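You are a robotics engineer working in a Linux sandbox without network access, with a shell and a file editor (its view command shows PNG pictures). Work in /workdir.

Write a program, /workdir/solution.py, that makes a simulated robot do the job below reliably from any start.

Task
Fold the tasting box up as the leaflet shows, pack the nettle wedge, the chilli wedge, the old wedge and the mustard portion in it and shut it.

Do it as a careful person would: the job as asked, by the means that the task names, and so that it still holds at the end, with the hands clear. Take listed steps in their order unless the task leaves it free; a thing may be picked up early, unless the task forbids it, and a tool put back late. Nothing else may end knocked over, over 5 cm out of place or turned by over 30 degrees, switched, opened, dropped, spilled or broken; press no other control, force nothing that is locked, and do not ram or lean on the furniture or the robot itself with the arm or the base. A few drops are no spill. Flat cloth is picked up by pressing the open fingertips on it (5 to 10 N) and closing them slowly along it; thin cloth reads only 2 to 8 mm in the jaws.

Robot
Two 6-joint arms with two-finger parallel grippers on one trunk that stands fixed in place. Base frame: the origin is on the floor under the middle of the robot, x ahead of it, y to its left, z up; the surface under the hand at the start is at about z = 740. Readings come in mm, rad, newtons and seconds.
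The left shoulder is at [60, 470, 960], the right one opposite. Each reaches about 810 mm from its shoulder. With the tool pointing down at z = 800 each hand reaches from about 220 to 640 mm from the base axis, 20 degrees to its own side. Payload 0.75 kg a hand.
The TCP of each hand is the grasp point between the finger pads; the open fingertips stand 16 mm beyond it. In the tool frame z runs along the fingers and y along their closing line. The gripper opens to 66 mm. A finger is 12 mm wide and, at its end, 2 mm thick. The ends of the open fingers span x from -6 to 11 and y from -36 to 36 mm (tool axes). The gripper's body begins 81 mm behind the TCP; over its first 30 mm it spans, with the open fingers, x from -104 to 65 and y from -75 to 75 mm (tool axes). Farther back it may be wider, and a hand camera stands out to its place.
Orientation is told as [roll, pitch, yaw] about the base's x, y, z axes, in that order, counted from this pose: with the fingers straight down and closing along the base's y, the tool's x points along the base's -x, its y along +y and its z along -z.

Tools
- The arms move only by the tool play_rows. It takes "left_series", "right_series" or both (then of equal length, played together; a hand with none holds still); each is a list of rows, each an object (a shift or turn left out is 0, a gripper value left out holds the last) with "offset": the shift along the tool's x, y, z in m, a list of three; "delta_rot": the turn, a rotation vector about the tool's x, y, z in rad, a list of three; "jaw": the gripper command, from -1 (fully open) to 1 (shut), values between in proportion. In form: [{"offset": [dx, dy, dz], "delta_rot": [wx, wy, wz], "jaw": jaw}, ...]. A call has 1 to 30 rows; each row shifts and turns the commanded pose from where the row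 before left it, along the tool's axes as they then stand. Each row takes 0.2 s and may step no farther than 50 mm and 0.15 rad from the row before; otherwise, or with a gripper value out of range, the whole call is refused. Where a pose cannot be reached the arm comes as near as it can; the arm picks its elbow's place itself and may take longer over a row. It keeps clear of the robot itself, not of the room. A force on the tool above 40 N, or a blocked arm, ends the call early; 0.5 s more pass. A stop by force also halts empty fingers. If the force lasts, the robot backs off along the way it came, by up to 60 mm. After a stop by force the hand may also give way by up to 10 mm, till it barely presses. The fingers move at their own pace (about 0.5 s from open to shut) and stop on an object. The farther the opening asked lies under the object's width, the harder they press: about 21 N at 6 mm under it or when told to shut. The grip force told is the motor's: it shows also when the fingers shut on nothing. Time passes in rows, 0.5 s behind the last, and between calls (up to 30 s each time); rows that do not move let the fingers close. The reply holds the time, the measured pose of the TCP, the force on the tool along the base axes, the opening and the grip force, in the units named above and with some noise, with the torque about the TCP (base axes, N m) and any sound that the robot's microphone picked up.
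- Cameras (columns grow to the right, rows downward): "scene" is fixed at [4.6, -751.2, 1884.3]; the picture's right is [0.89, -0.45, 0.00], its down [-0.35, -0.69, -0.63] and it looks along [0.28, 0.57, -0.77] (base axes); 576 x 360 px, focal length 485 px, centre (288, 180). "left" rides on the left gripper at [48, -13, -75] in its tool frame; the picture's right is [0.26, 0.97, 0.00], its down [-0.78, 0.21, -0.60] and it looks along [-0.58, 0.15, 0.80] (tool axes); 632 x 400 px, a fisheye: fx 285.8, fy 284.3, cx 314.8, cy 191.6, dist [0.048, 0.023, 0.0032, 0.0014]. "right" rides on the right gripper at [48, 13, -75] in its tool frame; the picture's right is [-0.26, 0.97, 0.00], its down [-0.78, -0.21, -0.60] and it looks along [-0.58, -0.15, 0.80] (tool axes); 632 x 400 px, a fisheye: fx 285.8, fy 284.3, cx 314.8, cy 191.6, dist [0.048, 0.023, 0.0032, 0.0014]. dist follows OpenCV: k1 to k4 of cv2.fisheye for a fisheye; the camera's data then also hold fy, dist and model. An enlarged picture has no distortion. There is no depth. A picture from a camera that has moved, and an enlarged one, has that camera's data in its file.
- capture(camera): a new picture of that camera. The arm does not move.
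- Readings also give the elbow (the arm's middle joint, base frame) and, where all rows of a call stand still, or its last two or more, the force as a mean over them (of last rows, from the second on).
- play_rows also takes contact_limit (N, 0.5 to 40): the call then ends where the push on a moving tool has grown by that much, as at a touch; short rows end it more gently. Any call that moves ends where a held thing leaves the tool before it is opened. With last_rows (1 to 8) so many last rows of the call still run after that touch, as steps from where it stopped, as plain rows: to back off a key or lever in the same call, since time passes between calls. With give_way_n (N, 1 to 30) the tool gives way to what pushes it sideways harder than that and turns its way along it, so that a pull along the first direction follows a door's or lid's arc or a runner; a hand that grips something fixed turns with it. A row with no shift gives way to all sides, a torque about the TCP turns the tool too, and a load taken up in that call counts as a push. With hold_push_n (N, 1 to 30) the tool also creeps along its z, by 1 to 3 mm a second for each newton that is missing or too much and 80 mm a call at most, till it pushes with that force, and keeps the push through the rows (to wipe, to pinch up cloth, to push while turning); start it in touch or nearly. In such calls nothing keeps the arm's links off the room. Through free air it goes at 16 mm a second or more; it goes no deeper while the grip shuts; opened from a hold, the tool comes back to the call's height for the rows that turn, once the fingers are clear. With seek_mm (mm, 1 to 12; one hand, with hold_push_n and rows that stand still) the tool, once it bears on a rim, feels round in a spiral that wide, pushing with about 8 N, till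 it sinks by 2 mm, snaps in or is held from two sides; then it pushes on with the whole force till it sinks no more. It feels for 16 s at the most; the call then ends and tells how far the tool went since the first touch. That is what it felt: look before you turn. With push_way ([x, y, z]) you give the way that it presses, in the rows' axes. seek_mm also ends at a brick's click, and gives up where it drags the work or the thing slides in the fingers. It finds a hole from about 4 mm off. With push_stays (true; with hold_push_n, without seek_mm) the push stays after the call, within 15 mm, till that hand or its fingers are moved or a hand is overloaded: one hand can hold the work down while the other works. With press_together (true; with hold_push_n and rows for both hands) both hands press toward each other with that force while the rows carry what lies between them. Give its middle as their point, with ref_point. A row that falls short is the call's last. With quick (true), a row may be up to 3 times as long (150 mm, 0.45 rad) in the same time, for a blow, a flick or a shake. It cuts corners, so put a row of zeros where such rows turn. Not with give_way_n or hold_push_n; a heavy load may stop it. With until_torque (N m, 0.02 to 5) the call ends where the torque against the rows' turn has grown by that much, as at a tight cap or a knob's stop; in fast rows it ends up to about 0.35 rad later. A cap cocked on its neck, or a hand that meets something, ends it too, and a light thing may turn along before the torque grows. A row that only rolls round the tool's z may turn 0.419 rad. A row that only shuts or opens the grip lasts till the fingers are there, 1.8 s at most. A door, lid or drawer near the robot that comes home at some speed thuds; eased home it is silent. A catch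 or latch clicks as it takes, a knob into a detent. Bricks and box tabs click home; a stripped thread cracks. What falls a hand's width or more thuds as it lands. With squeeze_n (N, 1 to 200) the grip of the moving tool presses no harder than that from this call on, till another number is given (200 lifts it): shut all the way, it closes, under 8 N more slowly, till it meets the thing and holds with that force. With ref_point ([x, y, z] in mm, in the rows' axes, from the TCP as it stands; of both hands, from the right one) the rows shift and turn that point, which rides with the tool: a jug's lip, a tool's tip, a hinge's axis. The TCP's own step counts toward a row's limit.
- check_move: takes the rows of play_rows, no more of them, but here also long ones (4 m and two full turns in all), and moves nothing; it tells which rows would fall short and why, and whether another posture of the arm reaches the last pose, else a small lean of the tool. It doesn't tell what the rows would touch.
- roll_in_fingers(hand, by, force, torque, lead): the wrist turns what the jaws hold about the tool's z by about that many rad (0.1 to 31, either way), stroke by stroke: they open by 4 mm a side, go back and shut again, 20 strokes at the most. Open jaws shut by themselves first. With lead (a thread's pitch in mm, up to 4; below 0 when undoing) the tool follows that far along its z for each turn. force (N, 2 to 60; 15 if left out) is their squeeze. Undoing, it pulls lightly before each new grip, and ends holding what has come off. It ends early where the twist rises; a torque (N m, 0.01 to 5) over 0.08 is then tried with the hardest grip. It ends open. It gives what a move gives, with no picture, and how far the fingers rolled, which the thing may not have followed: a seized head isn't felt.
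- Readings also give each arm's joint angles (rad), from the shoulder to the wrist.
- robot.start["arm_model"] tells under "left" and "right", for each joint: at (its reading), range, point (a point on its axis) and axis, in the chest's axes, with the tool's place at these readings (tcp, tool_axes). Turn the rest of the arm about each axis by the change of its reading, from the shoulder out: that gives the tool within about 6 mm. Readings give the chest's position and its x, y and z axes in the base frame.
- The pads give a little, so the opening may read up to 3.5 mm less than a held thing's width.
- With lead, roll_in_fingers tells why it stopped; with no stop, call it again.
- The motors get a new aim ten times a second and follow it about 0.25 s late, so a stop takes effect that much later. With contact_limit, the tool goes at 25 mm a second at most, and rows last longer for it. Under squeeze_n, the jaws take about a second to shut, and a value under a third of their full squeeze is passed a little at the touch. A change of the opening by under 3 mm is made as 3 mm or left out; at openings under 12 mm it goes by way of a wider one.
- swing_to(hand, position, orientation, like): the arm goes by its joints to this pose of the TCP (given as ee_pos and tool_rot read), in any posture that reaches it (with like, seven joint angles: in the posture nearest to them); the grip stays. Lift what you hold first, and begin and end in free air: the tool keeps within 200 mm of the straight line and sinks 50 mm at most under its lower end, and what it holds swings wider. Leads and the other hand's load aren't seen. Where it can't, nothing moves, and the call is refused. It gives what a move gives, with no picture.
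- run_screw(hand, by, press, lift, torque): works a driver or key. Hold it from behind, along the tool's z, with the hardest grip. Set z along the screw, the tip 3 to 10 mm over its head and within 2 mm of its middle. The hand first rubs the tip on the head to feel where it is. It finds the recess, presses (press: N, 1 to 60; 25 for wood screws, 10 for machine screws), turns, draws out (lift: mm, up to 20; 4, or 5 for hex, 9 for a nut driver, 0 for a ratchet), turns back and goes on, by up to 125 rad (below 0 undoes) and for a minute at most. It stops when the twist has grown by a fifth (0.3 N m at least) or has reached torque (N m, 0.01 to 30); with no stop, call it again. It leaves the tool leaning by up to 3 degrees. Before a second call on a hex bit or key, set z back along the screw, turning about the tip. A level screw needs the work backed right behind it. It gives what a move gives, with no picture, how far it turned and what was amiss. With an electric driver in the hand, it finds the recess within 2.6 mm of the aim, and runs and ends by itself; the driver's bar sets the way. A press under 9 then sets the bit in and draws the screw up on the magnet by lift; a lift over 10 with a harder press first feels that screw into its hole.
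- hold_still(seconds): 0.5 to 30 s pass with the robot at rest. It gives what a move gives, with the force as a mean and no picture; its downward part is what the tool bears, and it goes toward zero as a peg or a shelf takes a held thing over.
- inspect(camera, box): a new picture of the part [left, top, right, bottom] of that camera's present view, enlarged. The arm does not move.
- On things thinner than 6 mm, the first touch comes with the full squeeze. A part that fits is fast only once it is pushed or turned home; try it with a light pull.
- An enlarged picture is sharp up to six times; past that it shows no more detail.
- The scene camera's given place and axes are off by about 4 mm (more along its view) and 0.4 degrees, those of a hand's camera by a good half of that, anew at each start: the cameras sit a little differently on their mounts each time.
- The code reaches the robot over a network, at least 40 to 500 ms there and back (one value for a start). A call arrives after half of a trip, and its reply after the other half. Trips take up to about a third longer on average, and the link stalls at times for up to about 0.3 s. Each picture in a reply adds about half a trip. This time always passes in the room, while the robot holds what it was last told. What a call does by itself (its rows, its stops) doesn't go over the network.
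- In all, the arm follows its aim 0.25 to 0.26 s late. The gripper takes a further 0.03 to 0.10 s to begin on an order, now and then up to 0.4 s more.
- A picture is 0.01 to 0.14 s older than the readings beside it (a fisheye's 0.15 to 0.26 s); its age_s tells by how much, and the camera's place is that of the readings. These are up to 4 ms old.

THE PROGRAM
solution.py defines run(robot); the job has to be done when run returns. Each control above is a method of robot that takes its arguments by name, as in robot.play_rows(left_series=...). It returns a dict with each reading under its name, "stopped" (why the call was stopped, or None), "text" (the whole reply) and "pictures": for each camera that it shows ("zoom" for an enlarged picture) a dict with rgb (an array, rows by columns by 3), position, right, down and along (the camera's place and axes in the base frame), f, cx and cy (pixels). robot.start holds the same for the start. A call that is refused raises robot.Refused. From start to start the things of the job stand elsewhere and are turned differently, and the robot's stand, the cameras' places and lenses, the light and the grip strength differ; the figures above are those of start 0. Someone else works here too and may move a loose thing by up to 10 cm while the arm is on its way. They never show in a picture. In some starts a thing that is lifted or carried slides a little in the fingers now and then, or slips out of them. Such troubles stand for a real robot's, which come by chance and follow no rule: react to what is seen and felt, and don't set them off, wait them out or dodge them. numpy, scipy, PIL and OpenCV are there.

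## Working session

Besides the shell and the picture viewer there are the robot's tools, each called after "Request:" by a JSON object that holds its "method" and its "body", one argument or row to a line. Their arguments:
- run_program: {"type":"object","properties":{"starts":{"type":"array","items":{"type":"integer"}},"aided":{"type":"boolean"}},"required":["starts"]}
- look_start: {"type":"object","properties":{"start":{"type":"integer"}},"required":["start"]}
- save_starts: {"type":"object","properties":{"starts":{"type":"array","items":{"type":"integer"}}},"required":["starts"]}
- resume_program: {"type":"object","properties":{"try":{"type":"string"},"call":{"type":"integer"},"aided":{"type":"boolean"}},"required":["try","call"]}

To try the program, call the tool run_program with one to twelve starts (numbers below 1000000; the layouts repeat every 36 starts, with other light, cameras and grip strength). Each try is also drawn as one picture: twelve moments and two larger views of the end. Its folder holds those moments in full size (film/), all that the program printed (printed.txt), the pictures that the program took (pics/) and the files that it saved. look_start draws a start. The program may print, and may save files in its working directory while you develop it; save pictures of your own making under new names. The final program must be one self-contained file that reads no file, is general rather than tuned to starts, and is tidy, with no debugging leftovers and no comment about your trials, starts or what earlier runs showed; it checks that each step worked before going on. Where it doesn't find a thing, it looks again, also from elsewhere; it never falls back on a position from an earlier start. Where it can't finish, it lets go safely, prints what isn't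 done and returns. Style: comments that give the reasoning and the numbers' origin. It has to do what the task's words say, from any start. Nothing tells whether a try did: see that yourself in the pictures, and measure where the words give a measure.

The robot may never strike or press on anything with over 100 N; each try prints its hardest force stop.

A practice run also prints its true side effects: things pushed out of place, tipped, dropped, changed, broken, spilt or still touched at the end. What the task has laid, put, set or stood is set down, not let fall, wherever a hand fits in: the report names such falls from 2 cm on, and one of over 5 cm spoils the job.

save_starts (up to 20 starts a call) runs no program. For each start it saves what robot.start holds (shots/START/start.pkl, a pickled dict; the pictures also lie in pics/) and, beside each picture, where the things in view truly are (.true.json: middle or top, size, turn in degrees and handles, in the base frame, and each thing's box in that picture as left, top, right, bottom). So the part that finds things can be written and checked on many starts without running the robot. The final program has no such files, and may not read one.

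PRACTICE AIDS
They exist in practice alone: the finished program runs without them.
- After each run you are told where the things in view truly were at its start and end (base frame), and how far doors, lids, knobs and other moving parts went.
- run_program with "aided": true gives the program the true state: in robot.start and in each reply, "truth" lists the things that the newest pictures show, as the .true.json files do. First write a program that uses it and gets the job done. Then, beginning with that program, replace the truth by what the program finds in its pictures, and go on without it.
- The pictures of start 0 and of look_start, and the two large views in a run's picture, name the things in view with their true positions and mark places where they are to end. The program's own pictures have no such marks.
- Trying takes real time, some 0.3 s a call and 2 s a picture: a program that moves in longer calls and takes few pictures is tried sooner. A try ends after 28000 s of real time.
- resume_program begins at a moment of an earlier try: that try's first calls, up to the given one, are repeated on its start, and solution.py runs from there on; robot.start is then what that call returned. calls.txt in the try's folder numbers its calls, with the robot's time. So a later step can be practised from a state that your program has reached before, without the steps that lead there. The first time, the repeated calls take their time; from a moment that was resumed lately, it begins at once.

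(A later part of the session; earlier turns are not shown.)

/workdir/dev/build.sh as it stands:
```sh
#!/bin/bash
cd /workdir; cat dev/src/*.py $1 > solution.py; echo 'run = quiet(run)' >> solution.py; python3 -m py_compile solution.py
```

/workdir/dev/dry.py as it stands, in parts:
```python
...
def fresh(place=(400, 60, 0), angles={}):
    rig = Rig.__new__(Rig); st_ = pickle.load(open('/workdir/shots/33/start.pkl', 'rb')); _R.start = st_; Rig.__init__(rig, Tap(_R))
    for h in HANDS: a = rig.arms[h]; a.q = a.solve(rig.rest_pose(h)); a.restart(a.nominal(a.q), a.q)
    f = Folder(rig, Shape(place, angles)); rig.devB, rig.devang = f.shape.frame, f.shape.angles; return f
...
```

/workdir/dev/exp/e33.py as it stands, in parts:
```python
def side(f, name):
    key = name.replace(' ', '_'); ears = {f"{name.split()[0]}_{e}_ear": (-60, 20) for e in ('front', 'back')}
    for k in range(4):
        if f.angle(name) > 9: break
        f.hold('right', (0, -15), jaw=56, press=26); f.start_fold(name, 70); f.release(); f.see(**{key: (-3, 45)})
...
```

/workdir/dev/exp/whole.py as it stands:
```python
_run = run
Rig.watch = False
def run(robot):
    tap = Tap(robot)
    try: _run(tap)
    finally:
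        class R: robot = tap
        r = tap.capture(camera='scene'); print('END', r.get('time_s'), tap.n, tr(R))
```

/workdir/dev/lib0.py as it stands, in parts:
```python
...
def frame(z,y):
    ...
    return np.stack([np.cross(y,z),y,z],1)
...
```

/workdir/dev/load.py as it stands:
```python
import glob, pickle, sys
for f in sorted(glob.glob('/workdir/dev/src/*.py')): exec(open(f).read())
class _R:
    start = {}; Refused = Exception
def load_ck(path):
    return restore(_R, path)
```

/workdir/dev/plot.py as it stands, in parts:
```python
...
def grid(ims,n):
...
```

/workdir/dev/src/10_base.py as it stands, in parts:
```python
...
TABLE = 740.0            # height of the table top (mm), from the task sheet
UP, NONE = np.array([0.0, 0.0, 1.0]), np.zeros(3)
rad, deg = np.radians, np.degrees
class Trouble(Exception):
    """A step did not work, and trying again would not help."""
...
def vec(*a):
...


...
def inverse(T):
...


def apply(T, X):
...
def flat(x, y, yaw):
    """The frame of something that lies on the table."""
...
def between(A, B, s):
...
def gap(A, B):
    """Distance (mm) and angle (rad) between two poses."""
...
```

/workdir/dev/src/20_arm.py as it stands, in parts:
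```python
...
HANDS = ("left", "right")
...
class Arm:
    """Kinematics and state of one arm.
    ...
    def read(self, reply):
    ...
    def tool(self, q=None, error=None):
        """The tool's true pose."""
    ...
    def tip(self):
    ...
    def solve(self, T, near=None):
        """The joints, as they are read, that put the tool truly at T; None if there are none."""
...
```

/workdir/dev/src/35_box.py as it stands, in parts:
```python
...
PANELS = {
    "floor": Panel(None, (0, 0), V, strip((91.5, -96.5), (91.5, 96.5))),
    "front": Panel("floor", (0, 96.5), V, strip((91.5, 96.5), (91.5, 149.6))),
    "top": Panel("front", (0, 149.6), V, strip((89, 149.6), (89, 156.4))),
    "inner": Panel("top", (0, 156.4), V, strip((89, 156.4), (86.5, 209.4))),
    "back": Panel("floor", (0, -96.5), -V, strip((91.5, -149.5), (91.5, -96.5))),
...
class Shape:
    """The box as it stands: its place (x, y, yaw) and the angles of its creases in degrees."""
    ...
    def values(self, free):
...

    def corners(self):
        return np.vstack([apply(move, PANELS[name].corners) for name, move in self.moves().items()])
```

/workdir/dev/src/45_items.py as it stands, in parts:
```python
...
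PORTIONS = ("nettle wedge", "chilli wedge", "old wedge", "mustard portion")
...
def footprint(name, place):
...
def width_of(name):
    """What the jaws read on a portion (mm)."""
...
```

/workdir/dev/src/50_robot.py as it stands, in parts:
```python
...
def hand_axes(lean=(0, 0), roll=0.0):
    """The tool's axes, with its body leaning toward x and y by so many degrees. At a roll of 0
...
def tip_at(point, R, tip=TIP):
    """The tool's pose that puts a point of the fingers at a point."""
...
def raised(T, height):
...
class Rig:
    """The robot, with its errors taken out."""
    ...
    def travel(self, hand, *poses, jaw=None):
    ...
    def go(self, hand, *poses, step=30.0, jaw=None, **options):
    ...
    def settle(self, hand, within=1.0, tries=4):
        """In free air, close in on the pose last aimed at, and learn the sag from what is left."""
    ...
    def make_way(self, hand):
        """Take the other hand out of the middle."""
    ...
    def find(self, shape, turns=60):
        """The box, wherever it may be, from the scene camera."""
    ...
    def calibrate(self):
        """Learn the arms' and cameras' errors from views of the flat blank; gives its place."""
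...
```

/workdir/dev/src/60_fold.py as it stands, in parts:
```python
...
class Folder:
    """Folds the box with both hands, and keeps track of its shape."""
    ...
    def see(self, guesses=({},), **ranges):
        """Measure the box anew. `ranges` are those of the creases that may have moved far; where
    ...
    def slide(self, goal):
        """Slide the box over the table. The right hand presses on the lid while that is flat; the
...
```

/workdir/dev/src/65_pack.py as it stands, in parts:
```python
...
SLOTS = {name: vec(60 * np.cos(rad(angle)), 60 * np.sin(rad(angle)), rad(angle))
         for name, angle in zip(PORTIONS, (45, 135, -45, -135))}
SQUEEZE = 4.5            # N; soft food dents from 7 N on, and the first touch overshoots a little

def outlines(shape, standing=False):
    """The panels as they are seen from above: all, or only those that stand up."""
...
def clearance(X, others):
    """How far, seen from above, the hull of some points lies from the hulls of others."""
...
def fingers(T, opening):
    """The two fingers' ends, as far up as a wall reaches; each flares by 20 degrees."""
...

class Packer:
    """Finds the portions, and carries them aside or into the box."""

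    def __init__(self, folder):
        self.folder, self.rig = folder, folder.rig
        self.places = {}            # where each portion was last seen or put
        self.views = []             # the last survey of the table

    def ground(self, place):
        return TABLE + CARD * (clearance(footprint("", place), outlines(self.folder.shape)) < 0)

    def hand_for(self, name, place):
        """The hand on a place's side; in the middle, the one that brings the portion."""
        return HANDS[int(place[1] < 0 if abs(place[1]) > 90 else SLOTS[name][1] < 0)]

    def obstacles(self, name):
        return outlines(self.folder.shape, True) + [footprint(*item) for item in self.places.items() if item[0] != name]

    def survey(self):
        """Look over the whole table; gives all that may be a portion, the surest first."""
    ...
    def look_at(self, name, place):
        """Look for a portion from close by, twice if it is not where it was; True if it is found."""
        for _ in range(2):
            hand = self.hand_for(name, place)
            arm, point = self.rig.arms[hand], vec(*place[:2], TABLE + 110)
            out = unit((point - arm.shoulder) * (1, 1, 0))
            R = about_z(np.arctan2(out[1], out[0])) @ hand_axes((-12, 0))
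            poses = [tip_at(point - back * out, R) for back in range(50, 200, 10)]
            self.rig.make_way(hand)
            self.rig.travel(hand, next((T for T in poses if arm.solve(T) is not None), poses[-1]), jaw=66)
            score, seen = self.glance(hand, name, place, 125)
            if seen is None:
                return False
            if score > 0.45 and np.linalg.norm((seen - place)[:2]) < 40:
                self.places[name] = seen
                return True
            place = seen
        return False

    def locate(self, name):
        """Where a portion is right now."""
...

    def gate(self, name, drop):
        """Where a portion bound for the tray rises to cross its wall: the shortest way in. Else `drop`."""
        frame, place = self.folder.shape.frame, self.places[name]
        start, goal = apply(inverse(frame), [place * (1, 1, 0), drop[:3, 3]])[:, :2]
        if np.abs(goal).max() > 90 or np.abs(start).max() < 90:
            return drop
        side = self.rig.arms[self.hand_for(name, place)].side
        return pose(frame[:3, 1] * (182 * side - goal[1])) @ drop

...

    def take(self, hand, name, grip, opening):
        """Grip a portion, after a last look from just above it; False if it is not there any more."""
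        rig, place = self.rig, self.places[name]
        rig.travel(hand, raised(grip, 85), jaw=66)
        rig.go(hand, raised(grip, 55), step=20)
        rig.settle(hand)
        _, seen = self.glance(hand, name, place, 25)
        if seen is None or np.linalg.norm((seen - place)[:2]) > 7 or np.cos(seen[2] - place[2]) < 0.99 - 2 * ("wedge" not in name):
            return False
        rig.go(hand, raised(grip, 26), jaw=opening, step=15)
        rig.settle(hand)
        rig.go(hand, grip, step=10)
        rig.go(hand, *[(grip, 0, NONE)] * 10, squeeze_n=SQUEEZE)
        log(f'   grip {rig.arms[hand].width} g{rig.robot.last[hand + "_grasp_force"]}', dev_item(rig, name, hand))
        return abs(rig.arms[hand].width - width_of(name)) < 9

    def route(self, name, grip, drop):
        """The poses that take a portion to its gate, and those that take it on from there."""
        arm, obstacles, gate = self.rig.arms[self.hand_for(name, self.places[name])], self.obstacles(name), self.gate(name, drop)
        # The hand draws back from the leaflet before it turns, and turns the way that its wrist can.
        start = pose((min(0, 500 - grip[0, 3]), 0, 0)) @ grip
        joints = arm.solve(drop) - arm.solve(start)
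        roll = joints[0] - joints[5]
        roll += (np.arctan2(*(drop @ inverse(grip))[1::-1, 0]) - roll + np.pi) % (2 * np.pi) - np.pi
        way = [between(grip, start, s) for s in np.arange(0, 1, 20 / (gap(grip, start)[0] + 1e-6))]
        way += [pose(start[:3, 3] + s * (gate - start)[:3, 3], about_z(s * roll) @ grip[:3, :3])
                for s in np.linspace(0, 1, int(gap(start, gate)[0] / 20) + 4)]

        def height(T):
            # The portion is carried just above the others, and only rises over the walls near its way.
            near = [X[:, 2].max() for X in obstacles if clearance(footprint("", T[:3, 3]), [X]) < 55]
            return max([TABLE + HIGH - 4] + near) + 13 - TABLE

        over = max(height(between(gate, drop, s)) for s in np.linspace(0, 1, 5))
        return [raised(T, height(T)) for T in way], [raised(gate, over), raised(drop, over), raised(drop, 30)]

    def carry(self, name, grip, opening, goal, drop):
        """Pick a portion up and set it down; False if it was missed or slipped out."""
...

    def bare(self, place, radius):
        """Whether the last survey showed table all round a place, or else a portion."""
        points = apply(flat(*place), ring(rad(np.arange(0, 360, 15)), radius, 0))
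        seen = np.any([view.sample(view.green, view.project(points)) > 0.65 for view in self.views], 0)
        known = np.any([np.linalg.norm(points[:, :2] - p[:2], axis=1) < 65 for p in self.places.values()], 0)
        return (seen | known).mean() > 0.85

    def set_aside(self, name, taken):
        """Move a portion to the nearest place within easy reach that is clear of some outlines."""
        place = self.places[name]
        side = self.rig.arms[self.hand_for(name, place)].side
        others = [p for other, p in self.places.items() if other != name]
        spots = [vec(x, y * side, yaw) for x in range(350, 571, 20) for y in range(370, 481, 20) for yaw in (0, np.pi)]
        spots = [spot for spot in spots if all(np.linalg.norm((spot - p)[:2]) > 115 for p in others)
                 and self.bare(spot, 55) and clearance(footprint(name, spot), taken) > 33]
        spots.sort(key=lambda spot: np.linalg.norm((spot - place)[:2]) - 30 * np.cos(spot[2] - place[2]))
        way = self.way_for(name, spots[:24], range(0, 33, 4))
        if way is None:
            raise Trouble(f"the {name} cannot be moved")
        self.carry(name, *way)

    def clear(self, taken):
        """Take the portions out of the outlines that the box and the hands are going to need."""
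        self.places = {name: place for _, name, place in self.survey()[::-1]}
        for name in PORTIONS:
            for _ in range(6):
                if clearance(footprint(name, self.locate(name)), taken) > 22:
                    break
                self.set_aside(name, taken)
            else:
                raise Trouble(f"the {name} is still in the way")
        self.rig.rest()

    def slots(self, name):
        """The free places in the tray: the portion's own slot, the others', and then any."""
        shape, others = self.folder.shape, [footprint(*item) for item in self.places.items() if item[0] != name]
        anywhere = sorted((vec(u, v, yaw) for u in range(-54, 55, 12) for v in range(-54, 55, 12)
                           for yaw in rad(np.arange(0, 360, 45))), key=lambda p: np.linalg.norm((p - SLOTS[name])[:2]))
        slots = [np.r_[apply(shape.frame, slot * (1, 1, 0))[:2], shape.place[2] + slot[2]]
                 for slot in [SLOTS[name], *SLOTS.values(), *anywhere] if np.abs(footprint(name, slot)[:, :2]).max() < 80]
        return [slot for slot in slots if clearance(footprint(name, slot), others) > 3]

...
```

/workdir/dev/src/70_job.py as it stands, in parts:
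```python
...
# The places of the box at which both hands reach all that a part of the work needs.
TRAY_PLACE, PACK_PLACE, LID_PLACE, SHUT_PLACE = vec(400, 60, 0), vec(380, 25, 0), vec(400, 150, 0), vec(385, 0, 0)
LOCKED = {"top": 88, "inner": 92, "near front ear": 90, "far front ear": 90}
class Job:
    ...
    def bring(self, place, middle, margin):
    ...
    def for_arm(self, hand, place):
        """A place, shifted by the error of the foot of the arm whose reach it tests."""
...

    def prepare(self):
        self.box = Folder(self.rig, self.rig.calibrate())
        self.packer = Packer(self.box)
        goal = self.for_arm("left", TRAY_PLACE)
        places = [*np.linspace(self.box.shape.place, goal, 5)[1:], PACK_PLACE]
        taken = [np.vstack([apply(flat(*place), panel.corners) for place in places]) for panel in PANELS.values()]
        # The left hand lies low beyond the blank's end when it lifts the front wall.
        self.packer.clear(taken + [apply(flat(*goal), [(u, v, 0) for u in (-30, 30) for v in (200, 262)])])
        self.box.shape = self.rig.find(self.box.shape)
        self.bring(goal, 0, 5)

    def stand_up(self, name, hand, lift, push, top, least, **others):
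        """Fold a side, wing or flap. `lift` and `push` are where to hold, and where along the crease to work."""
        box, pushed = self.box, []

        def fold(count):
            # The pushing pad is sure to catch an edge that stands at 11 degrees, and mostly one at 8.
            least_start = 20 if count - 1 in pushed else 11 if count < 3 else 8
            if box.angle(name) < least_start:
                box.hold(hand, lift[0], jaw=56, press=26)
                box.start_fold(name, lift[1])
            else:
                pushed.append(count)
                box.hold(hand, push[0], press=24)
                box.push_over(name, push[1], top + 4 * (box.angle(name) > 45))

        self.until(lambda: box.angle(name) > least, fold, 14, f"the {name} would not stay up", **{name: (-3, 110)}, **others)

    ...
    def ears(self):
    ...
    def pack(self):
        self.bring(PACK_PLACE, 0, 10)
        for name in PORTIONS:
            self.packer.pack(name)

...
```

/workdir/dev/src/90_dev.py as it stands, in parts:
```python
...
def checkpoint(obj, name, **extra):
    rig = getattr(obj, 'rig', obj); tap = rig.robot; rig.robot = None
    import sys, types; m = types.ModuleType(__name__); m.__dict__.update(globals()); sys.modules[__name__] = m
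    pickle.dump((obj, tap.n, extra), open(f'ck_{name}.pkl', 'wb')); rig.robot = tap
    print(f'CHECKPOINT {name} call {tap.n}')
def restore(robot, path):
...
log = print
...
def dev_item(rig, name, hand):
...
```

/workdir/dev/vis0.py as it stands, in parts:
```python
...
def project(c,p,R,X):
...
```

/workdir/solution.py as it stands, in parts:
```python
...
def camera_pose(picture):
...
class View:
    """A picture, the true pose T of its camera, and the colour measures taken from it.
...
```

```bash
cd /workdir; find runs -name "ck_*.pkl" -size +20M | grep -v "086_start\(45\|50\)/ck_edge[01]\|086_start4[1478]/ck_front\|086_start41/ck_\(back\|raised\|pack\)" | xargs rm; du -sh runs
python3 - <<'E'
p='/workdir/dev/src/90_dev.py'; s=open(p).read()
s=s.replace("""    pickle.dump((obj, tap.n, extra), open(f'ck_{name}.pkl', 'wb')); rig.robot = tap
""","""    pk = getattr(obj, 'packer', None); keep = pk and pk.views
    if pk: pk.views = []
    pickle.dump((obj, tap.n, extra), open(f'ck_{name}.pkl', 'wb')); rig.robot = tap
    if pk: pk.views = keep
""")
open(p,'w').write(s)

p='/workdir/dev/src/35_box.py'; s=open(p).read()
s=s.replace('''    def corners(self):
''','''    def local(self, place):
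        """A place on the table (x, y, yaw) in the box frame."""
        return np.r_[apply(inverse(self.frame), (*place[:2], TABLE))[:2], place[2] - self.place[2]]

    def on_table(self, place):
        return np.r_[apply(self.frame, (*place[:2], 0))[:2], place[2] + self.place[2]]

    def corners(self):
''')
open(p,'w').write(s)

p='/workdir/dev/src/65_pack.py'; s=open(p).read()
s=s.replace('''SQUEEZE = 4.5 ''','''# A portion that slipped out over a wall would tumble. So each is first set down on the flat lid,
# and then goes in low and lengthwise, through the gap of 62 mm between the back ears.
ENTRIES = {name: rad(90) * np.sign(slot[1]) for name, slot in SLOTS.items()}
LOW, IN_GAP = 35, 46     # its foot's height: just above the others, and where the ears' corners are cut off
SQUEEZE = 4.5 ''')
a=s.index("    def hand_for(self, name, place):"); b=s.index("    def obstacles(self, name):")
s=s[:a]+s[b:]
s=s.replace('''class Packer:
''','''def hand_for(place):
    """The hand on a place's side. The middle belongs to the left one, which fills the tray."""
    return HANDS[int(place[1] < -40)]


class Packer:
''')
s=s.replace("self.hand_for(name, place)","hand_for(place)").replace("self.hand_for(name, self.places[name])","hand_for(self.places[name])")
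a=s.index("    def gate(self, name, drop):"); b=s.index("    def take(self, hand")
s=s[:a]+'''    def stations(self, name, goal):
        """The places that a portion has to pass on its way to a goal, each with a height."""
        shape, place = self.folder.shape, self.places[name]
        (_, v, yaw), end = shape.local(place), shape.local(goal)
        if np.abs(end[:2]).max() < 90:
            along = ENTRIES[name] if "wedge" in name else yaw
            way = [((0, at, along), height) for at, height in ((-165, LOW), (-140, IN_GAP), (-48, IN_GAP)) if at > v]
        elif np.abs(end[0]) < 90 and end[1] < -125 < v:
            # Round the far side: it turns where its point clears the wall, and goes on lengthwise.
            way = [(at, LOW) for at in ((160, v, yaw), (160, v, end[2]), (142, -125, end[2]), (90, -165, end[2]))]
        else:
            # The hand draws back from the leaflet before it turns.
            way = [(shape.local((min(place[0], 500), *place[1:])), LOW)]
        return [(place, LOW), *[(shape.on_table(at), height) for at, height in way], (goal, LOW)]

    def route(self, name, grip, goal):
        """The hand's poses that take a portion to a goal; None if it cannot, or would graze a wall."""
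        place, walls = self.places[name], outlines(self.folder.shape, True)
        arm, hold = self.rig.arms[hand_for(place)], inverse(flat(*place)) @ raised(grip, TABLE - self.ground(place))
        stations = [np.r_[at, height] for at, height in self.stations(name, goal)]

        def carried(station):
            return raised(flat(*station[:3]), station[3]) @ hold

        drop = carried(np.r_[goal, self.ground(goal) - TABLE])
        joints = [arm.solve(T) for T in (*map(carried, stations), raised(drop, -5), raised(drop, 80))]
        if any(q is None for q in joints):
            return None
        way = stations[:1]
        for station, change in zip(stations[1:], np.diff(joints, axis=0)):
            # It turns the way that the wrist can.
            roll = change[0] - change[5]
            station[2] = way[-1][2] + roll + (station[2] - way[-1][2] - roll + np.pi) % (2 * np.pi) - np.pi
            way += list(np.linspace(way[-1], station, int(np.linalg.norm((station - way[-1]) * (1, 1, 100, 1)) / 22) + 2)[1:])
        room = [clearance(footprint(name, station[:3]), walls) for station in way]
        if min(room) < min(0, room[0]) - 2 or any(arm.solve(carried(station)) is None for station in way):
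            return None
        return [*map(carried, way), drop]

    def way_for(self, name, goals, tilts):
        """A grip and its opening, one of the goals and the route there; or None."""
        arm, obstacles = self.rig.arms[hand_for(self.places[name])], self.obstacles(name)
        for tilt in tilts:
            grips = [grip for grip in self.grips(name, tilt) if all(arm.solve(raised(grip[0], up)) is not None for up in (-5, 85))]
            for goal in goals:
                for grip, opening in grips:
                    route = self.route(name, grip, goal)
                    if route and min(clearance(X, obstacles) for X in fingers(route[-1], width_of(name) + 12)) > 0:
                        return grip, opening, goal, route
        return None

'''+s[b:]
a=s.index("    def route(self, name, grip, drop):"); b=s.index("    def bare(self")
s=s[:a]+'''    def carry(self, name, grip, opening, goal, route):
        """Pick a portion up and set it down; False if it was missed or slipped out."""
        rig, hand = self.rig, hand_for(self.places[name])
        arm, (*way, drop), done = rig.arms[hand], route, False
        if self.take(hand, name, grip, opening):
            try:
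                rig.go(hand, *way, step=25, carrying=True)
                log(f'   carried {arm.width}', dev_item(rig, name, hand))
                rig.settle(hand)
                rig.go(hand, raised(drop, 6), *[raised(drop, -1)] * 2, step=6, carrying=True)
                done = arm.width > width_of(name) - 14
            except Trouble as why:
                log('   lost', why, arm.width)
                # A portion that is still in the jaws is taken back, not let fall.
                if arm.width > width_of(name) - 14:
                    here = np.argmin([gap(T, arm.tool())[0] for T in way])
                    rig.go(hand, *way[here::-1], raised(grip, 6), grip, grip, step=15)
            self.places[name] = goal if done else arm.tip() * (1, 1, 0)
        T, wide = arm.tool(arm.aim), width_of(name) + 12 if done else min(opening, arm.width + 12)
        rig.go(hand, *[(T, wide, NONE)] * 5, (raised(T, TABLE + 115 - T[2, 3]), wide, NONE), step=15, squeeze_n=200)
        log('   put', dev_item(rig, name, hand))
        return done

    def shove(self, name):
        """Push a portion 45 mm out of a place where the open fingers find no room beside it."""
        rig, place, obstacles = self.rig, self.places[name], self.obstacles(name)
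        hand, pushes = hand_for(place), []
        # Pushed square on a face, in line with its centre of mass, it goes straight.
        for angle, radius in ((0, 29), (108.6, 17), (-108.6, 17)) if "wedge" in name else [(a, 26) for a in range(0, 360, 30)]:
            face = flat(*place[:2], place[2] + rad(angle))
            for roll in (90, -90):
                start, end = (face @ tip_at((x, 0, 11), hand_axes(roll=roll)) for x in (radius + 14, radius - 40))
                if (min(clearance(X, obstacles) for X in fingers(start, 0)) > 0
                        and all(rig.arms[hand].solve(raised(T, up)) is not None for T in (start, end) for up in (0, 90))):
                    room = clearance(footprint(name, place) - 45 * face[:3, 0], obstacles)
                    pushes.append((room - 5 * start[0, 0], start, end))
        if not pushes:
            raise Trouble(f"the {name} cannot be got at")
        _, start, end = max(pushes, key=lambda push: push[0])
        rig.travel(hand, raised(start, 90), jaw=0)
        rig.go(hand, start, step=15)
        rig.go(hand, end, between(end, start, 0.25), step=8)
        rig.go(hand, raised(between(end, start, 0.25), 90))
        log('   shoved', dev_item(rig, name, hand))

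'''+s[b:]
s=s.replace('''        if way is None:
            raise Trouble(f"the {name} cannot be moved")
        self.carry(name, *way)
''','''        if way:
            self.carry(name, *way)
        else:
            self.shove(name)
''')
s=s.replace('''        self.places = {name: place for _, name, place in self.survey()[::-1]}
''','''        self.places = {**{name: place for _, name, place in self.survey()[::-1]}, **self.places}
''')
a=s.index("        slots = [np.r_[apply(shape.frame, slot")
s=s[:a]+'''        slots = [shape.on_table(slot) for slot in [SLOTS[name], *SLOTS.values(), *anywhere]
                 if np.abs(footprint(name, slot)[:, :2]).max() < 80]
        return [slot for slot in slots if clearance(footprint(name, slot), others) > 3][:16]

    def is_packed(self, name):
        """Whether a portion lies inside the tray, and clear of where the wings come down (85.6 mm)."""
        return np.abs(footprint(name, self.folder.shape.local(self.places[name]))[:, :2]).max() < 84

    def pack(self, name):
        """A portion that has slipped out, even inside the tray, is picked up again if it can be."""
        set_down = False
        for _ in range(12):
            self.folder.see()
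            shape = self.folder.shape
            u, v, yaw = shape.local(self.locate(name))
            if set_down and self.is_packed(name):
                return
            inside = abs(u) < 92 and abs(v) < 125
            if inside or (abs(u) < 30 and v < 0 and (np.cos(yaw - ENTRIES[name]) > 0.8 or "wedge" not in name)):
                way = self.way_for(name, self.slots(name), [0])
                set_down = bool(way) and self.carry(name, *way)
                if not way and self.is_packed(name):
                    return
                if not way and inside:
                    self.shove(name)
                if way or inside:
                    continue
            turns = [ENTRIES[name]] if "wedge" in name else yaw + rad([0, 60, -60])
            way = self.way_for(name, [shape.on_table((0, at, turn)) for at in (-190, -215) for turn in turns], range(0, 17, 4))
            if way:
                self.carry(name, *way)
            else:
                self.set_aside(name, outlines(shape))
        raise Trouble(f"the {name} would not go into the box")
'''
open(p,'w').write(s)

p='/workdir/dev/src/70_job.py'; s=open(p).read()
s=s.replace("vec(380, 25, 0)","vec(350, 210, 0)")
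a=s.index("    def prepare(self):"); b=s.index("    def stand_up(self")
s=s[:a]+'''    def swept(self, goal, angles):
        """The outlines that the box covers on its way to a place."""
        steps = [outlines(Shape(place, angles)) for place in np.linspace(self.box.shape.place, goal, 5)[1:]]
        return [np.vstack(panel) for panel in zip(*steps)]

    def prepare(self):
        self.box = Folder(self.rig, self.rig.calibrate())
        self.packer = Packer(self.box)
        goal = self.for_arm("left", TRAY_PLACE)
        # The left hand lies low beyond the blank's end when it lifts the front wall.
        hand = apply(flat(*goal), [(u, v, 0) for u in (-30, 30) for v in (200, 262)])
        tray = apply(flat(*self.for_arm("left", PACK_PLACE)), PANELS["floor"].corners)
        self.packer.clear(self.swept(goal, {}) + [hand, tray])
        self.box.shape = self.rig.find(self.box.shape)
        self.bring(goal, 0, 5)

'''+s[b:]
s=s.replace('''        self.bring(PACK_PLACE, 0, 10)
''','''        goal = self.for_arm("left", PACK_PLACE)
        self.packer.clear(self.swept(goal, self.box.shape.angles))
        self.bring(goal, -110, 8)
''')
open(p,'w').write(s)
E
sed -n '/def set_aside/,/def slots/p' dev/src/65_pack.py
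```

```text
2.4G	runs
    def set_aside(self, name, taken):
        """Move a portion to the nearest place within easy reach that is clear of some outlines."""
        place = self.places[name]
        side = self.rig.arms[hand_for(place)].side
        others = [p for other, p in self.places.items() if other != name]
        spots = [vec(x, y * side, yaw) for x in range(350, 571, 20) for y in range(370, 481, 20) for yaw in (0, np.pi)]
        spots = [spot for spot in spots if all(np.linalg.norm((spot - p)[:2]) > 115 for p in others)
                 and self.bare(spot, 55) and clearance(footprint(name, spot), taken) > 33]
        spots.sort(key=lambda spot: np.linalg.norm((spot - place)[:2]) - 30 * np.cos(spot[2] - place[2]))
        way = self.way_for(name, spots[:24], range(0, 33, 4))
        if way:
            self.carry(name, *way)
        else:
            self.shove(name)

    def clear(self, taken):
        """Take the portions out of the outlines that the box and the hands are going to need."""
        self.places = {**{name: place for _, name, place in self.survey()[::-1]}, **self.places}
        for name in PORTIONS:
            for _ in range(6):
                if clearance(footprint(name, self.locate(name)), taken) > 22:
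                    break
                self.set_aside(name, taken)
            else:
                raise Trouble(f"the {name} is still in the way")
        self.rig.rest()

    def slots(self, name):
```

```bash
cd /workdir; python3 - <<'E'
p='/workdir/dev/src/65_pack.py'; s=open(p).read()
s=s.replace('''        self.places = {**{name: place for _, name, place in self.survey()[::-1]}, **self.places}
''','''        if not self.views:
            self.places = {name: place for _, name, place in self.survey()[::-1]}
''')
open(p,'w').write(s)
E
cat > dev/exp/d2.py <<'E'
import time
def run(robot):
    base = {**LOCKED, 'front': 90, 'near side': 90, 'far side': 90, 'near back ear': 92, 'far back ear': 92}
    f = fresh((350, 210, 0), base); p = Packer(f); f.middle = -110; f.fixed = list(LOCKED)
    Arm.solve = _solve
    rng = np.random.default_rng(0)
    Packer.take = lambda s, hand, name, grip, opening: (s.rig.travel(hand, raised(grip, 85), jaw=66), s.rig.go(hand, grip), setattr(s.rig.arms[hand], 'jaw', width_of(name)), True)[-1]
    Packer.locate = lambda s, name: (s.rig.make_way(hand_for(s.places[name])), s.places[name])[1]
    Packer.bare = lambda *a: True
    global log, dev_item
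    log = lambda *a: None; dev_item = lambda *a: ''
    _c = Packer.carry
    def carry(s, name, grip, opening, goal, route):
        print('  ', name[:3], hand_for(s.places[name])[0], (s.places[name] * (1, 1, 57.3)).round(), '->', (goal * (1, 1, 57.3)).round(), 'tilt', round(deg(np.arccos(min(1, -grip[2, 2])))), len(route)); return _c(s, name, grip, opening, goal, route)
    Packer.carry = carry
    T = pickle.load(open('/workdir/dev/alltruth.pkl', 'rb'))
    for k in eval(os.environ.get('K', 'range(6)')):
        p.places = {}
        for n in PORTIONS:
            t = T[k][n]; y = rad(t['yaw']); p.places[n] = vec(t['centre'][0] + 12.5 * np.cos(y) * ('wedge' in n), t['centre'][1] + 12.5 * np.sin(y) * ('wedge' in n), y)
        print('layout', k); t0 = time.time()
        f.shape = Shape((400, 60, 0), base); p.views = [1]
        try:
            p.clear([np.vstack(x) for x in zip(*[outlines(Shape(q, base)) for q in np.linspace((400, 60, 0), (350, 210, 0), 5)[1:]])])
            f.shape = Shape((350 + rng.uniform(-8, 8), 210 + rng.uniform(-8, 8), rng.uniform(-.03, .03)), base); f.rig.devB = f.shape.frame
            for n in PORTIONS: p.pack(n)
        except Trouble as e: print('TROUBLE', e)
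        print('  cpu', round(time.time() - t0))
E
K='range(3)' python3 dev/dry.py dev/exp/d2.py 2>&1 | cut -c1-200 | tail -70
```

```text
layout 0
   net l [ 538.  320. -100.] -> [347.  16.  88.] tilt 0 38
   net l [347.  16.  88.] -> [396. 248.  43.] tilt 0 17
   chi l [294. 461. -60.] -> [347.  16.  88.] tilt 0 51
   chi l [347.  16.  88.] -> [311. 250. 133.] tilt 0 17
   old r [ 552. -281. -173.] -> [347.  16. -92.] tilt 0 32
   old l [347.  16. -92.] -> [393. 163. -47.] tilt 0 16
   mus r [ 281. -340.  -65.] -> [347.  16. -65.] tilt 0 20
   mus l [347.  16. -65.] -> [ 309.  165. -137.] tilt 0 18
  cpu 9
layout 1
   chi l [429. 328.  64.] -> [430. 370.   0.] tilt 0 9
   net l [572. 304. 155.] -> [347.  25.  91.] tilt 0 30
   !! call 74 {'l.mount-leaflet': 7}
   !! call 75 {'l.mount-leaflet': -35}
   !! call 76 {'l.mount-leaflet': -26}
   net l [347.  25.  91.] -> [384. 258.  46.] tilt 0 17
   chi l [430. 370.   0.] -> [347.  25.  91.] tilt 0 35
   chi l [347.  25.  91.] -> [299. 256. 136.] tilt 0 17
   old r [ 561. -372.  147.] -> [347.  25. -89.] tilt 0 27
   old l [347.  25. -89.] -> [386. 174. -44.] tilt 0 16
   mus r [ 407. -346.   40.] -> [347.  25.  40.] tilt 0 21
   mus l [347.  25.  40.] -> [ 301.  172. -134.] tilt 0 25
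   !! call 131 {'l-q6': 3}
  cpu 9
layout 2
   net l [463. 489. -49.] -> [352.  24.  90.] tilt 0 44
   net l [352.  24.  90.] -> [394. 256.  45.] tilt 0 17
   chi l [ 581.  377. -173.] -> [352.  24.  90.] tilt 0 36
   !! call 157 {'l.finger-leaflet': -4}
   chi l [352.  24.  90.] -> [309. 256. 135.] tilt 0 17
   old r [ 683. -376.   58.] -> [352.  -1. -90.] tilt 8 36
   !! call 172 {'r.finger-leaflet': -41, 'r-reach': 7, 'r.fbase-leaflet': -12, 'r.cam-leaflet': -14}
   !! call 173 {'r.cam-leaflet': -56, 'r-q2': 3}
   !! call 174 {'r.cam-leaflet': -47}
   !! call 176 {'r-reach': 9}
   old l [352.  -1. -90.] -> [394. 171. -45.] tilt 0 17
   mus r [ 359. -387.  -62.] -> [352.  24. -62.] tilt 0 22
   mus l [352.  24. -62.] -> [ 309.  171. -135.] tilt 0 18
  cpu 10
left [ -58.  -12.   37.  -14.   22. -149.] [  3.  62. 146.   0.  81. 172.]
right [   8.  -12.   29.   -1.   25. -166.] [ 60.  67. 141.  10.  97. 151.]
```

```bash
cd /workdir; python3 - <<'E'
import pickle
t=pickle.load(open('/workdir/dev/alltruth.pkl','rb'))
print([k for k in t[0] if 'box' not in k])
for k in t:
    L=[(n, v.get('centre'), v.get('size'), v.get('yaw')) for n,v in t[k].items() if 'box' not in n and 'wedge' not in n and 'mustard' not in n]
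    if k<4: print(k,L)
E
cat dev/leaf.py | head -40
```

```text
['nettle wedge', 'chilli wedge', 'old wedge', 'mustard portion']
0 []
1 []
2 []
3 []
exec(open('/workdir/dev/load.py').read()); exec(open('/workdir/dev/plot.py').read())
ims=[]
for n in range(36):
    s=pickle.load(open(f'/workdir/shots/{n}/start.pkl','rb')); p=s['pictures']['scene']; v=View(p,camera_pose(p))
    x,y=np.meshgrid(np.arange(900,140,-5.),np.arange(700,-700,-5.),indexing='ij'); X=np.stack([x,y,x*0+740],-1); px=v.project(X).astype('f4')
    im=cv2.remap(p['rgb'][...,::-1].copy(),px[...,0],px[...,1],cv2.INTER_LINEAR)
    o=OUTLINE+(412,60); cv2.polylines(im,[np.c_[(700-o[:,1])/5,(900-o[:,0])/5].astype('i4')],True,(0,0,255))
    for xx in (600,700): cv2.line(im,(90,(900-xx)//5),(190,(900-xx)//5),(255,0,0))
    cv2.putText(im,str(n),(2,14),0,0.5,(0,255,255),1); ims.append(im)
cv2.imwrite('v.png',grid(ims,6))
```

```bash
cd /workdir/dev; cat > leaf.py <<'E'
exec(open('/workdir/dev/load.py').read()); exec(open('/workdir/dev/plot.py').read())
ims=[]; T=pickle.load(open('alltruth.pkl','rb'))
for n in range(36):
    s=pickle.load(open(f'/workdir/shots/{n}/start.pkl','rb')); p=s['pictures']['scene']; v=View(p,camera_pose(p))
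    x,y=np.meshgrid(np.arange(900,140,-5.),np.arange(700,-700,-5.),indexing='ij'); X=np.stack([x,y,x*0+740],-1); px=v.project(X).astype('f4')
    im=cv2.remap(p['rgb'][...,::-1].copy(),px[...,0],px[...,1],cv2.INTER_LINEAR)
    for k in PORTIONS:
        c=T[n][k]['centre']; cv2.circle(im,(int((700-c[1])/5),int((900-c[0])/5)),8,(0,0,255))
    for xx in (300,600,700): cv2.line(im,(90,(900-xx)//5),(190,(900-xx)//5),(255,0,0))
    cv2.putText(im,str(n),(2,14),0,0.5,(0,255,255),1); ims.append(im)
cv2.imwrite('v.png',grid(ims,6))
E
python3 leaf.py
```

```text
(no output)
```

View /workdir/dev/v.png

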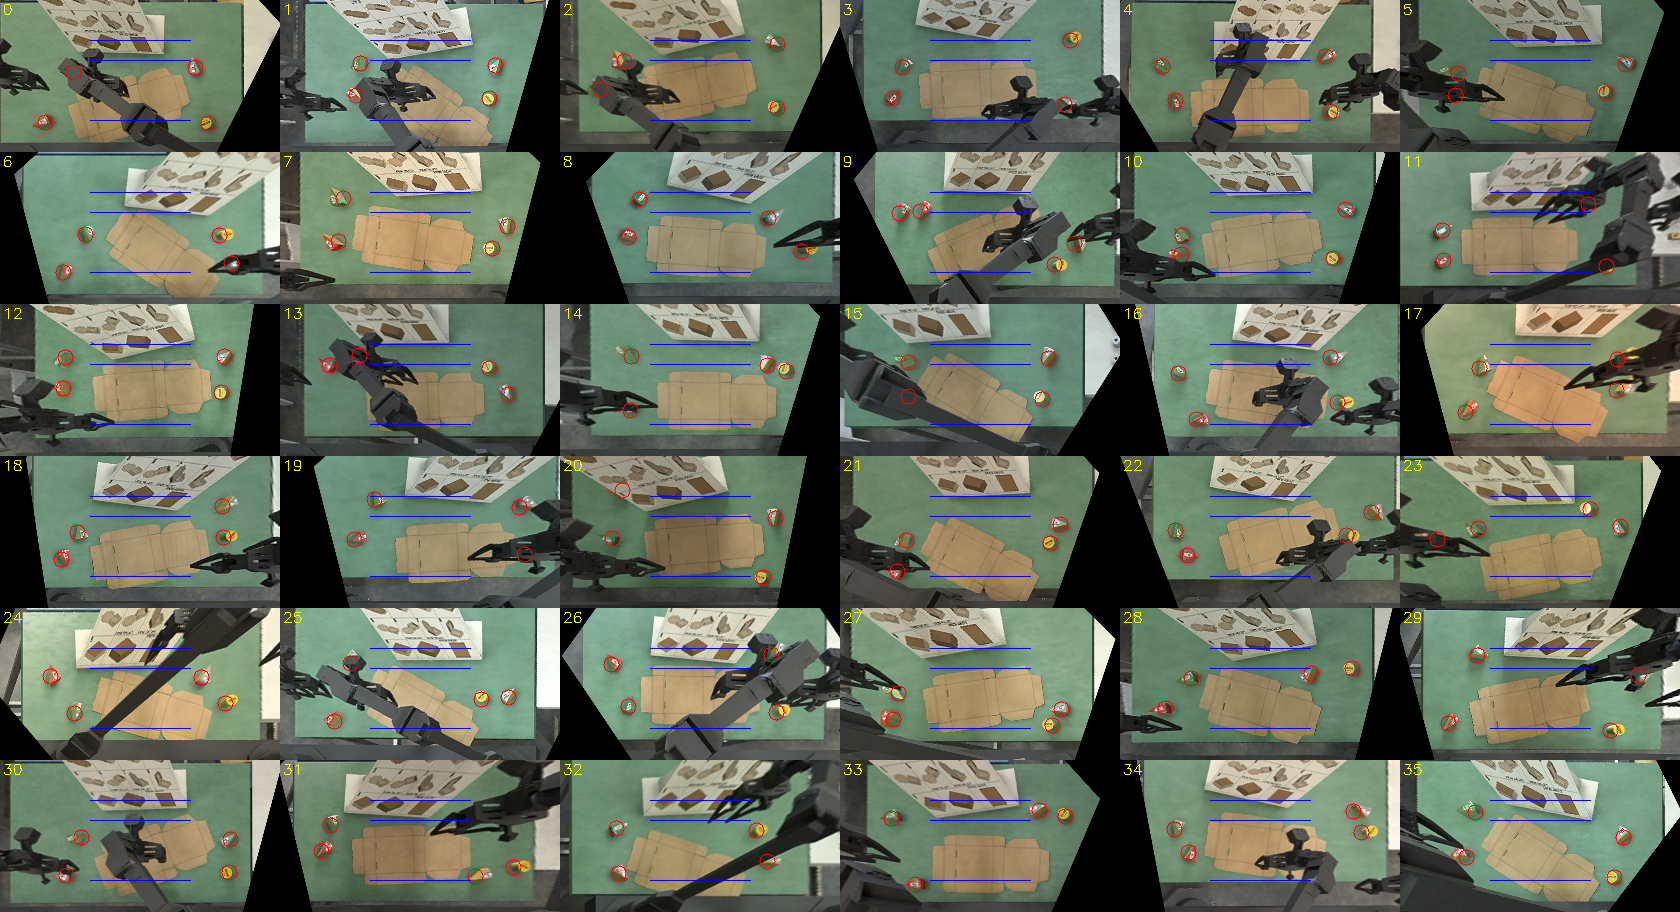

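```bash
cd /workdir; python3 - <<'E'
p='/workdir/dev/src/65_pack.py'; s=open(p).read()
s=s.replace('''        return [slot for slot in slots if clearance(footprint(name, slot), others) > 3][:16]
''','''        if "wedge" not in name:
            slots = [np.r_[slot[:2], self.places[name][2]] for slot in slots]
        return [slot for slot in slots if clearance(footprint(name, slot), others) > 3][:16]
''')
open(p,'w').write(s)
E
cat > dev/exp/d3.py <<'E'
def run(robot):
    T = pickle.load(open('/workdir/dev/alltruth.pkl', 'rb')); Arm.solve = _solve
    for k in range(36):
        b = T[k]['tasting box']; f = fresh((*b['centre'][:2], rad((b['yaw']) % 360 - 180)))
        used = set(); pl = Rig.play
        try:
            f.slide(vec(400, 60, 0)); print(k, b['centre'][:2], b['yaw'] % 360 - 180, [a.tip().round() for a in f.rig.arms.values()])
        except Trouble as e: print(k, 'TROUBLE', e)
E
python3 dev/dry.py dev/exp/d3.py 2>&1 | cut -c1-160 | tail -60 &
K='range(3,36)' python3 dev/dry.py dev/exp/d2.py > /tmp/d2.txt 2>&1; wait; grep -c . /tmp/d2.txt; grep -B3 TROUBLE /tmp/d2.txt | head -40; grep "tilt [1-9]" /tmp/d2.txt | head -40; grep '!!' /tmp/d2.txt | grep -v leaflet | cut -c1-150 | head -30
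```

```text
0 [350.0, 127.0] 16.0 [array([420., 190., 823.]), array([ 420., -190.,  823.])]
   !! call 2 {'r-platform': 9}
   !! call 3 {'r-platform': 7}
1 [382.0, -10.0] -35.0 [array([420., 190., 823.]), array([ 420., -190.,  823.])]
2 [448.0, 90.0] 11.0 [array([420., 190., 823.]), array([ 380., -190.,  823.])]
3 [448.0, 100.0] 3.0 [array([420., 190., 823.]), array([ 420., -190.,  823.])]
4 [367.0, 132.0] 3.0 [array([420., 190., 823.]), array([ 420., -190.,  823.])]
5 [403.0, 104.0] -19.0 [array([420., 190., 823.]), array([ 420., -190.,  823.])]
6 [422.0, -38.0] -34.0 [array([380., 190., 823.]), array([ 420., -190.,  823.])]
7 [471.0, 109.0] -9.0 [array([380., 190., 823.]), array([ 420., -190.,  823.])]
8 [422.0, 58.0] -4.0 [array([420., 190., 823.]), array([ 420., -190.,  823.])]
9 [411.0, 51.0] 23.0 [array([420., 190., 823.]), array([ 340., -190.,  823.])]
10 [435.0, 76.0] 9.0 [array([420., 190., 823.]), array([ 380., -190.,  823.])]
11 [437.0, 174.0] 1.0 [array([420., 190., 823.]), array([ 420., -190.,  823.])]
12 [476.0, 30.0] 4.0 [array([420., 190., 823.]), array([ 380., -190.,  823.])]
13 [413.0, 60.0] 2.0 [array([420., 190., 823.]), array([ 420., -190.,  823.])]
14 [412.0, -4.0] -1.0 [array([420., 190., 823.]), array([ 420., -190.,  823.])]
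15 [462.0, 97.0] -30.0 [array([340., 190., 823.]), array([ 420., -190.,  823.])]
16 [460.0, 68.0] -9.0 [array([380., 190., 823.]), array([ 420., -190.,  823.])]
17 [441.0, 60.0] -24.0 [array([380., 190., 823.]), array([ 420., -190.,  823.])]
18 [395.0, 40.0] 10.0 [array([420., 190., 823.]), array([ 420., -190.,  823.])]
19 [412.0, -79.0] 3.0 [array([420., 190., 823.]), array([ 420., -190.,  823.])]
20 [452.0, 59.0] 5.0 [array([420., 190., 823.]), array([ 380., -190.,  823.])]
21 [406.0, 74.0] -27.0 [array([420., 190., 823.]), array([ 420., -190.,  823.])]
22 [475.0, -7.0] 16.0 [array([420., 190., 823.]), array([ 340., -190.,  823.])]
23 [357.0, 64.0] 11.0 [array([420., 190., 823.]), array([ 420., -190.,  823.])]
24 [418.0, 20.0] -16.0 [array([420., 190., 823.]), array([ 420., -190.,  823.])]
25 [408.0, 78.0] -29.0 [array([380., 190., 823.]), array([ 420., -190.,  823.])]
26 [459.0, 93.0] -1.0 [array([420., 190., 823.]), array([ 420., -190.,  823.])]
27 [442.0, 58.0] 8.0 [array([420., 190., 823.]), array([ 380., -190.,  823.])]
28 [442.0, 73.0] -15.0 [array([380., 190., 823.]), array([ 420., -190.,  823.])]
29 [384.0, 142.0] 11.0 [array([420., 190., 823.]), array([ 420., -190.,  823.])]
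30 [405.0, -7.0] 20.0 [array([420., 190., 823.]), array([ 380., -190.,  823.])]
31 [422.0, 140.0] 2.0 [array([420., 190., 823.]), array([ 420., -190.,  823.])]
32 [384.0, 145.0] -18.0 [array([420., 190., 823.]), array([ 420., -190.,  823.])]
33 [382.0, 36.0] -1.0 [array([420., 190., 823.]), array([ 420., -190.,  823.])]
34 [477.0, 76.0] -9.0 [array([380., 190., 823.]), array([ 420., -190.,  823.])]
35 [431.0, 54.0] -32.0 [array([380., 190., 823.]), array([ 420., -190.,  823.])]
left [-49.  -8.  45.  -0.  34. -67.] [-16.  60. 121.   0.  80.   1.]
right [ 15. -10.  51.  -0.  30.   8.] [ 54.  58. 129.   0.  78.  86.]
433
   mus r [ 697. -453.  -32.] -> [347.  16. -32.] tilt 12 34
   net l [ 655.  381. -165.] -> [358.  13.  91.] tilt 4 52
   net l [653. 309. 140.] -> [345.  26.  90.] tilt 8 31
   old r [ 649. -249.  -45.] -> [358.  18. -88.] tilt 12 24
   net l [653. 307.   8.] -> [349.  18.  89.] tilt 4 35
   net l [ 670.  222. -159.] -> [570. 470. 180.] tilt 20 22
   chi l [729. 402.  87.] -> [570. 410.   0.] tilt 24 21
   mus r [ 634. -253. -159.] -> [ 344.   15. -159.] tilt 8 24
   old r [ 678. -359.  -15.] -> [349.  22. -89.] tilt 8 31
   net l [667. 326.  61.] -> [360.  19.  91.] tilt 8 31
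   old r [ 644. -283.  108.] -> [351.   3. -92.] tilt 8 29
   chi l [425. 362. 164.] -> [361.  28.  92.] tilt 4 33
   net l [642. 310. -68.] -> [349.  28.  91.] tilt 4 43
   !! call 53 {'r-q2': 3, 'r-reach': 10}
   !! call 231 {'l-q6': 2}
   !! call 290 {'l-reach': 10}
   !! call 1052 {'r-q2': 2, 'r-reach': 8}
   !! call 1053 {'r-q2': 4}
   !! call 1618 {'r-q2': 4}
   !! call 1619 {'r-q2': 4, 'r-reach': 7}
   !! call 1620 {'r-reach': 8}
   !! call 2088 {'l-q6': 2}
```

```bash
cd /workdir; dev/build.sh dev/exp/whole.py; cp -r dev/src dev/old/src_087
```

```text
(no output)
```

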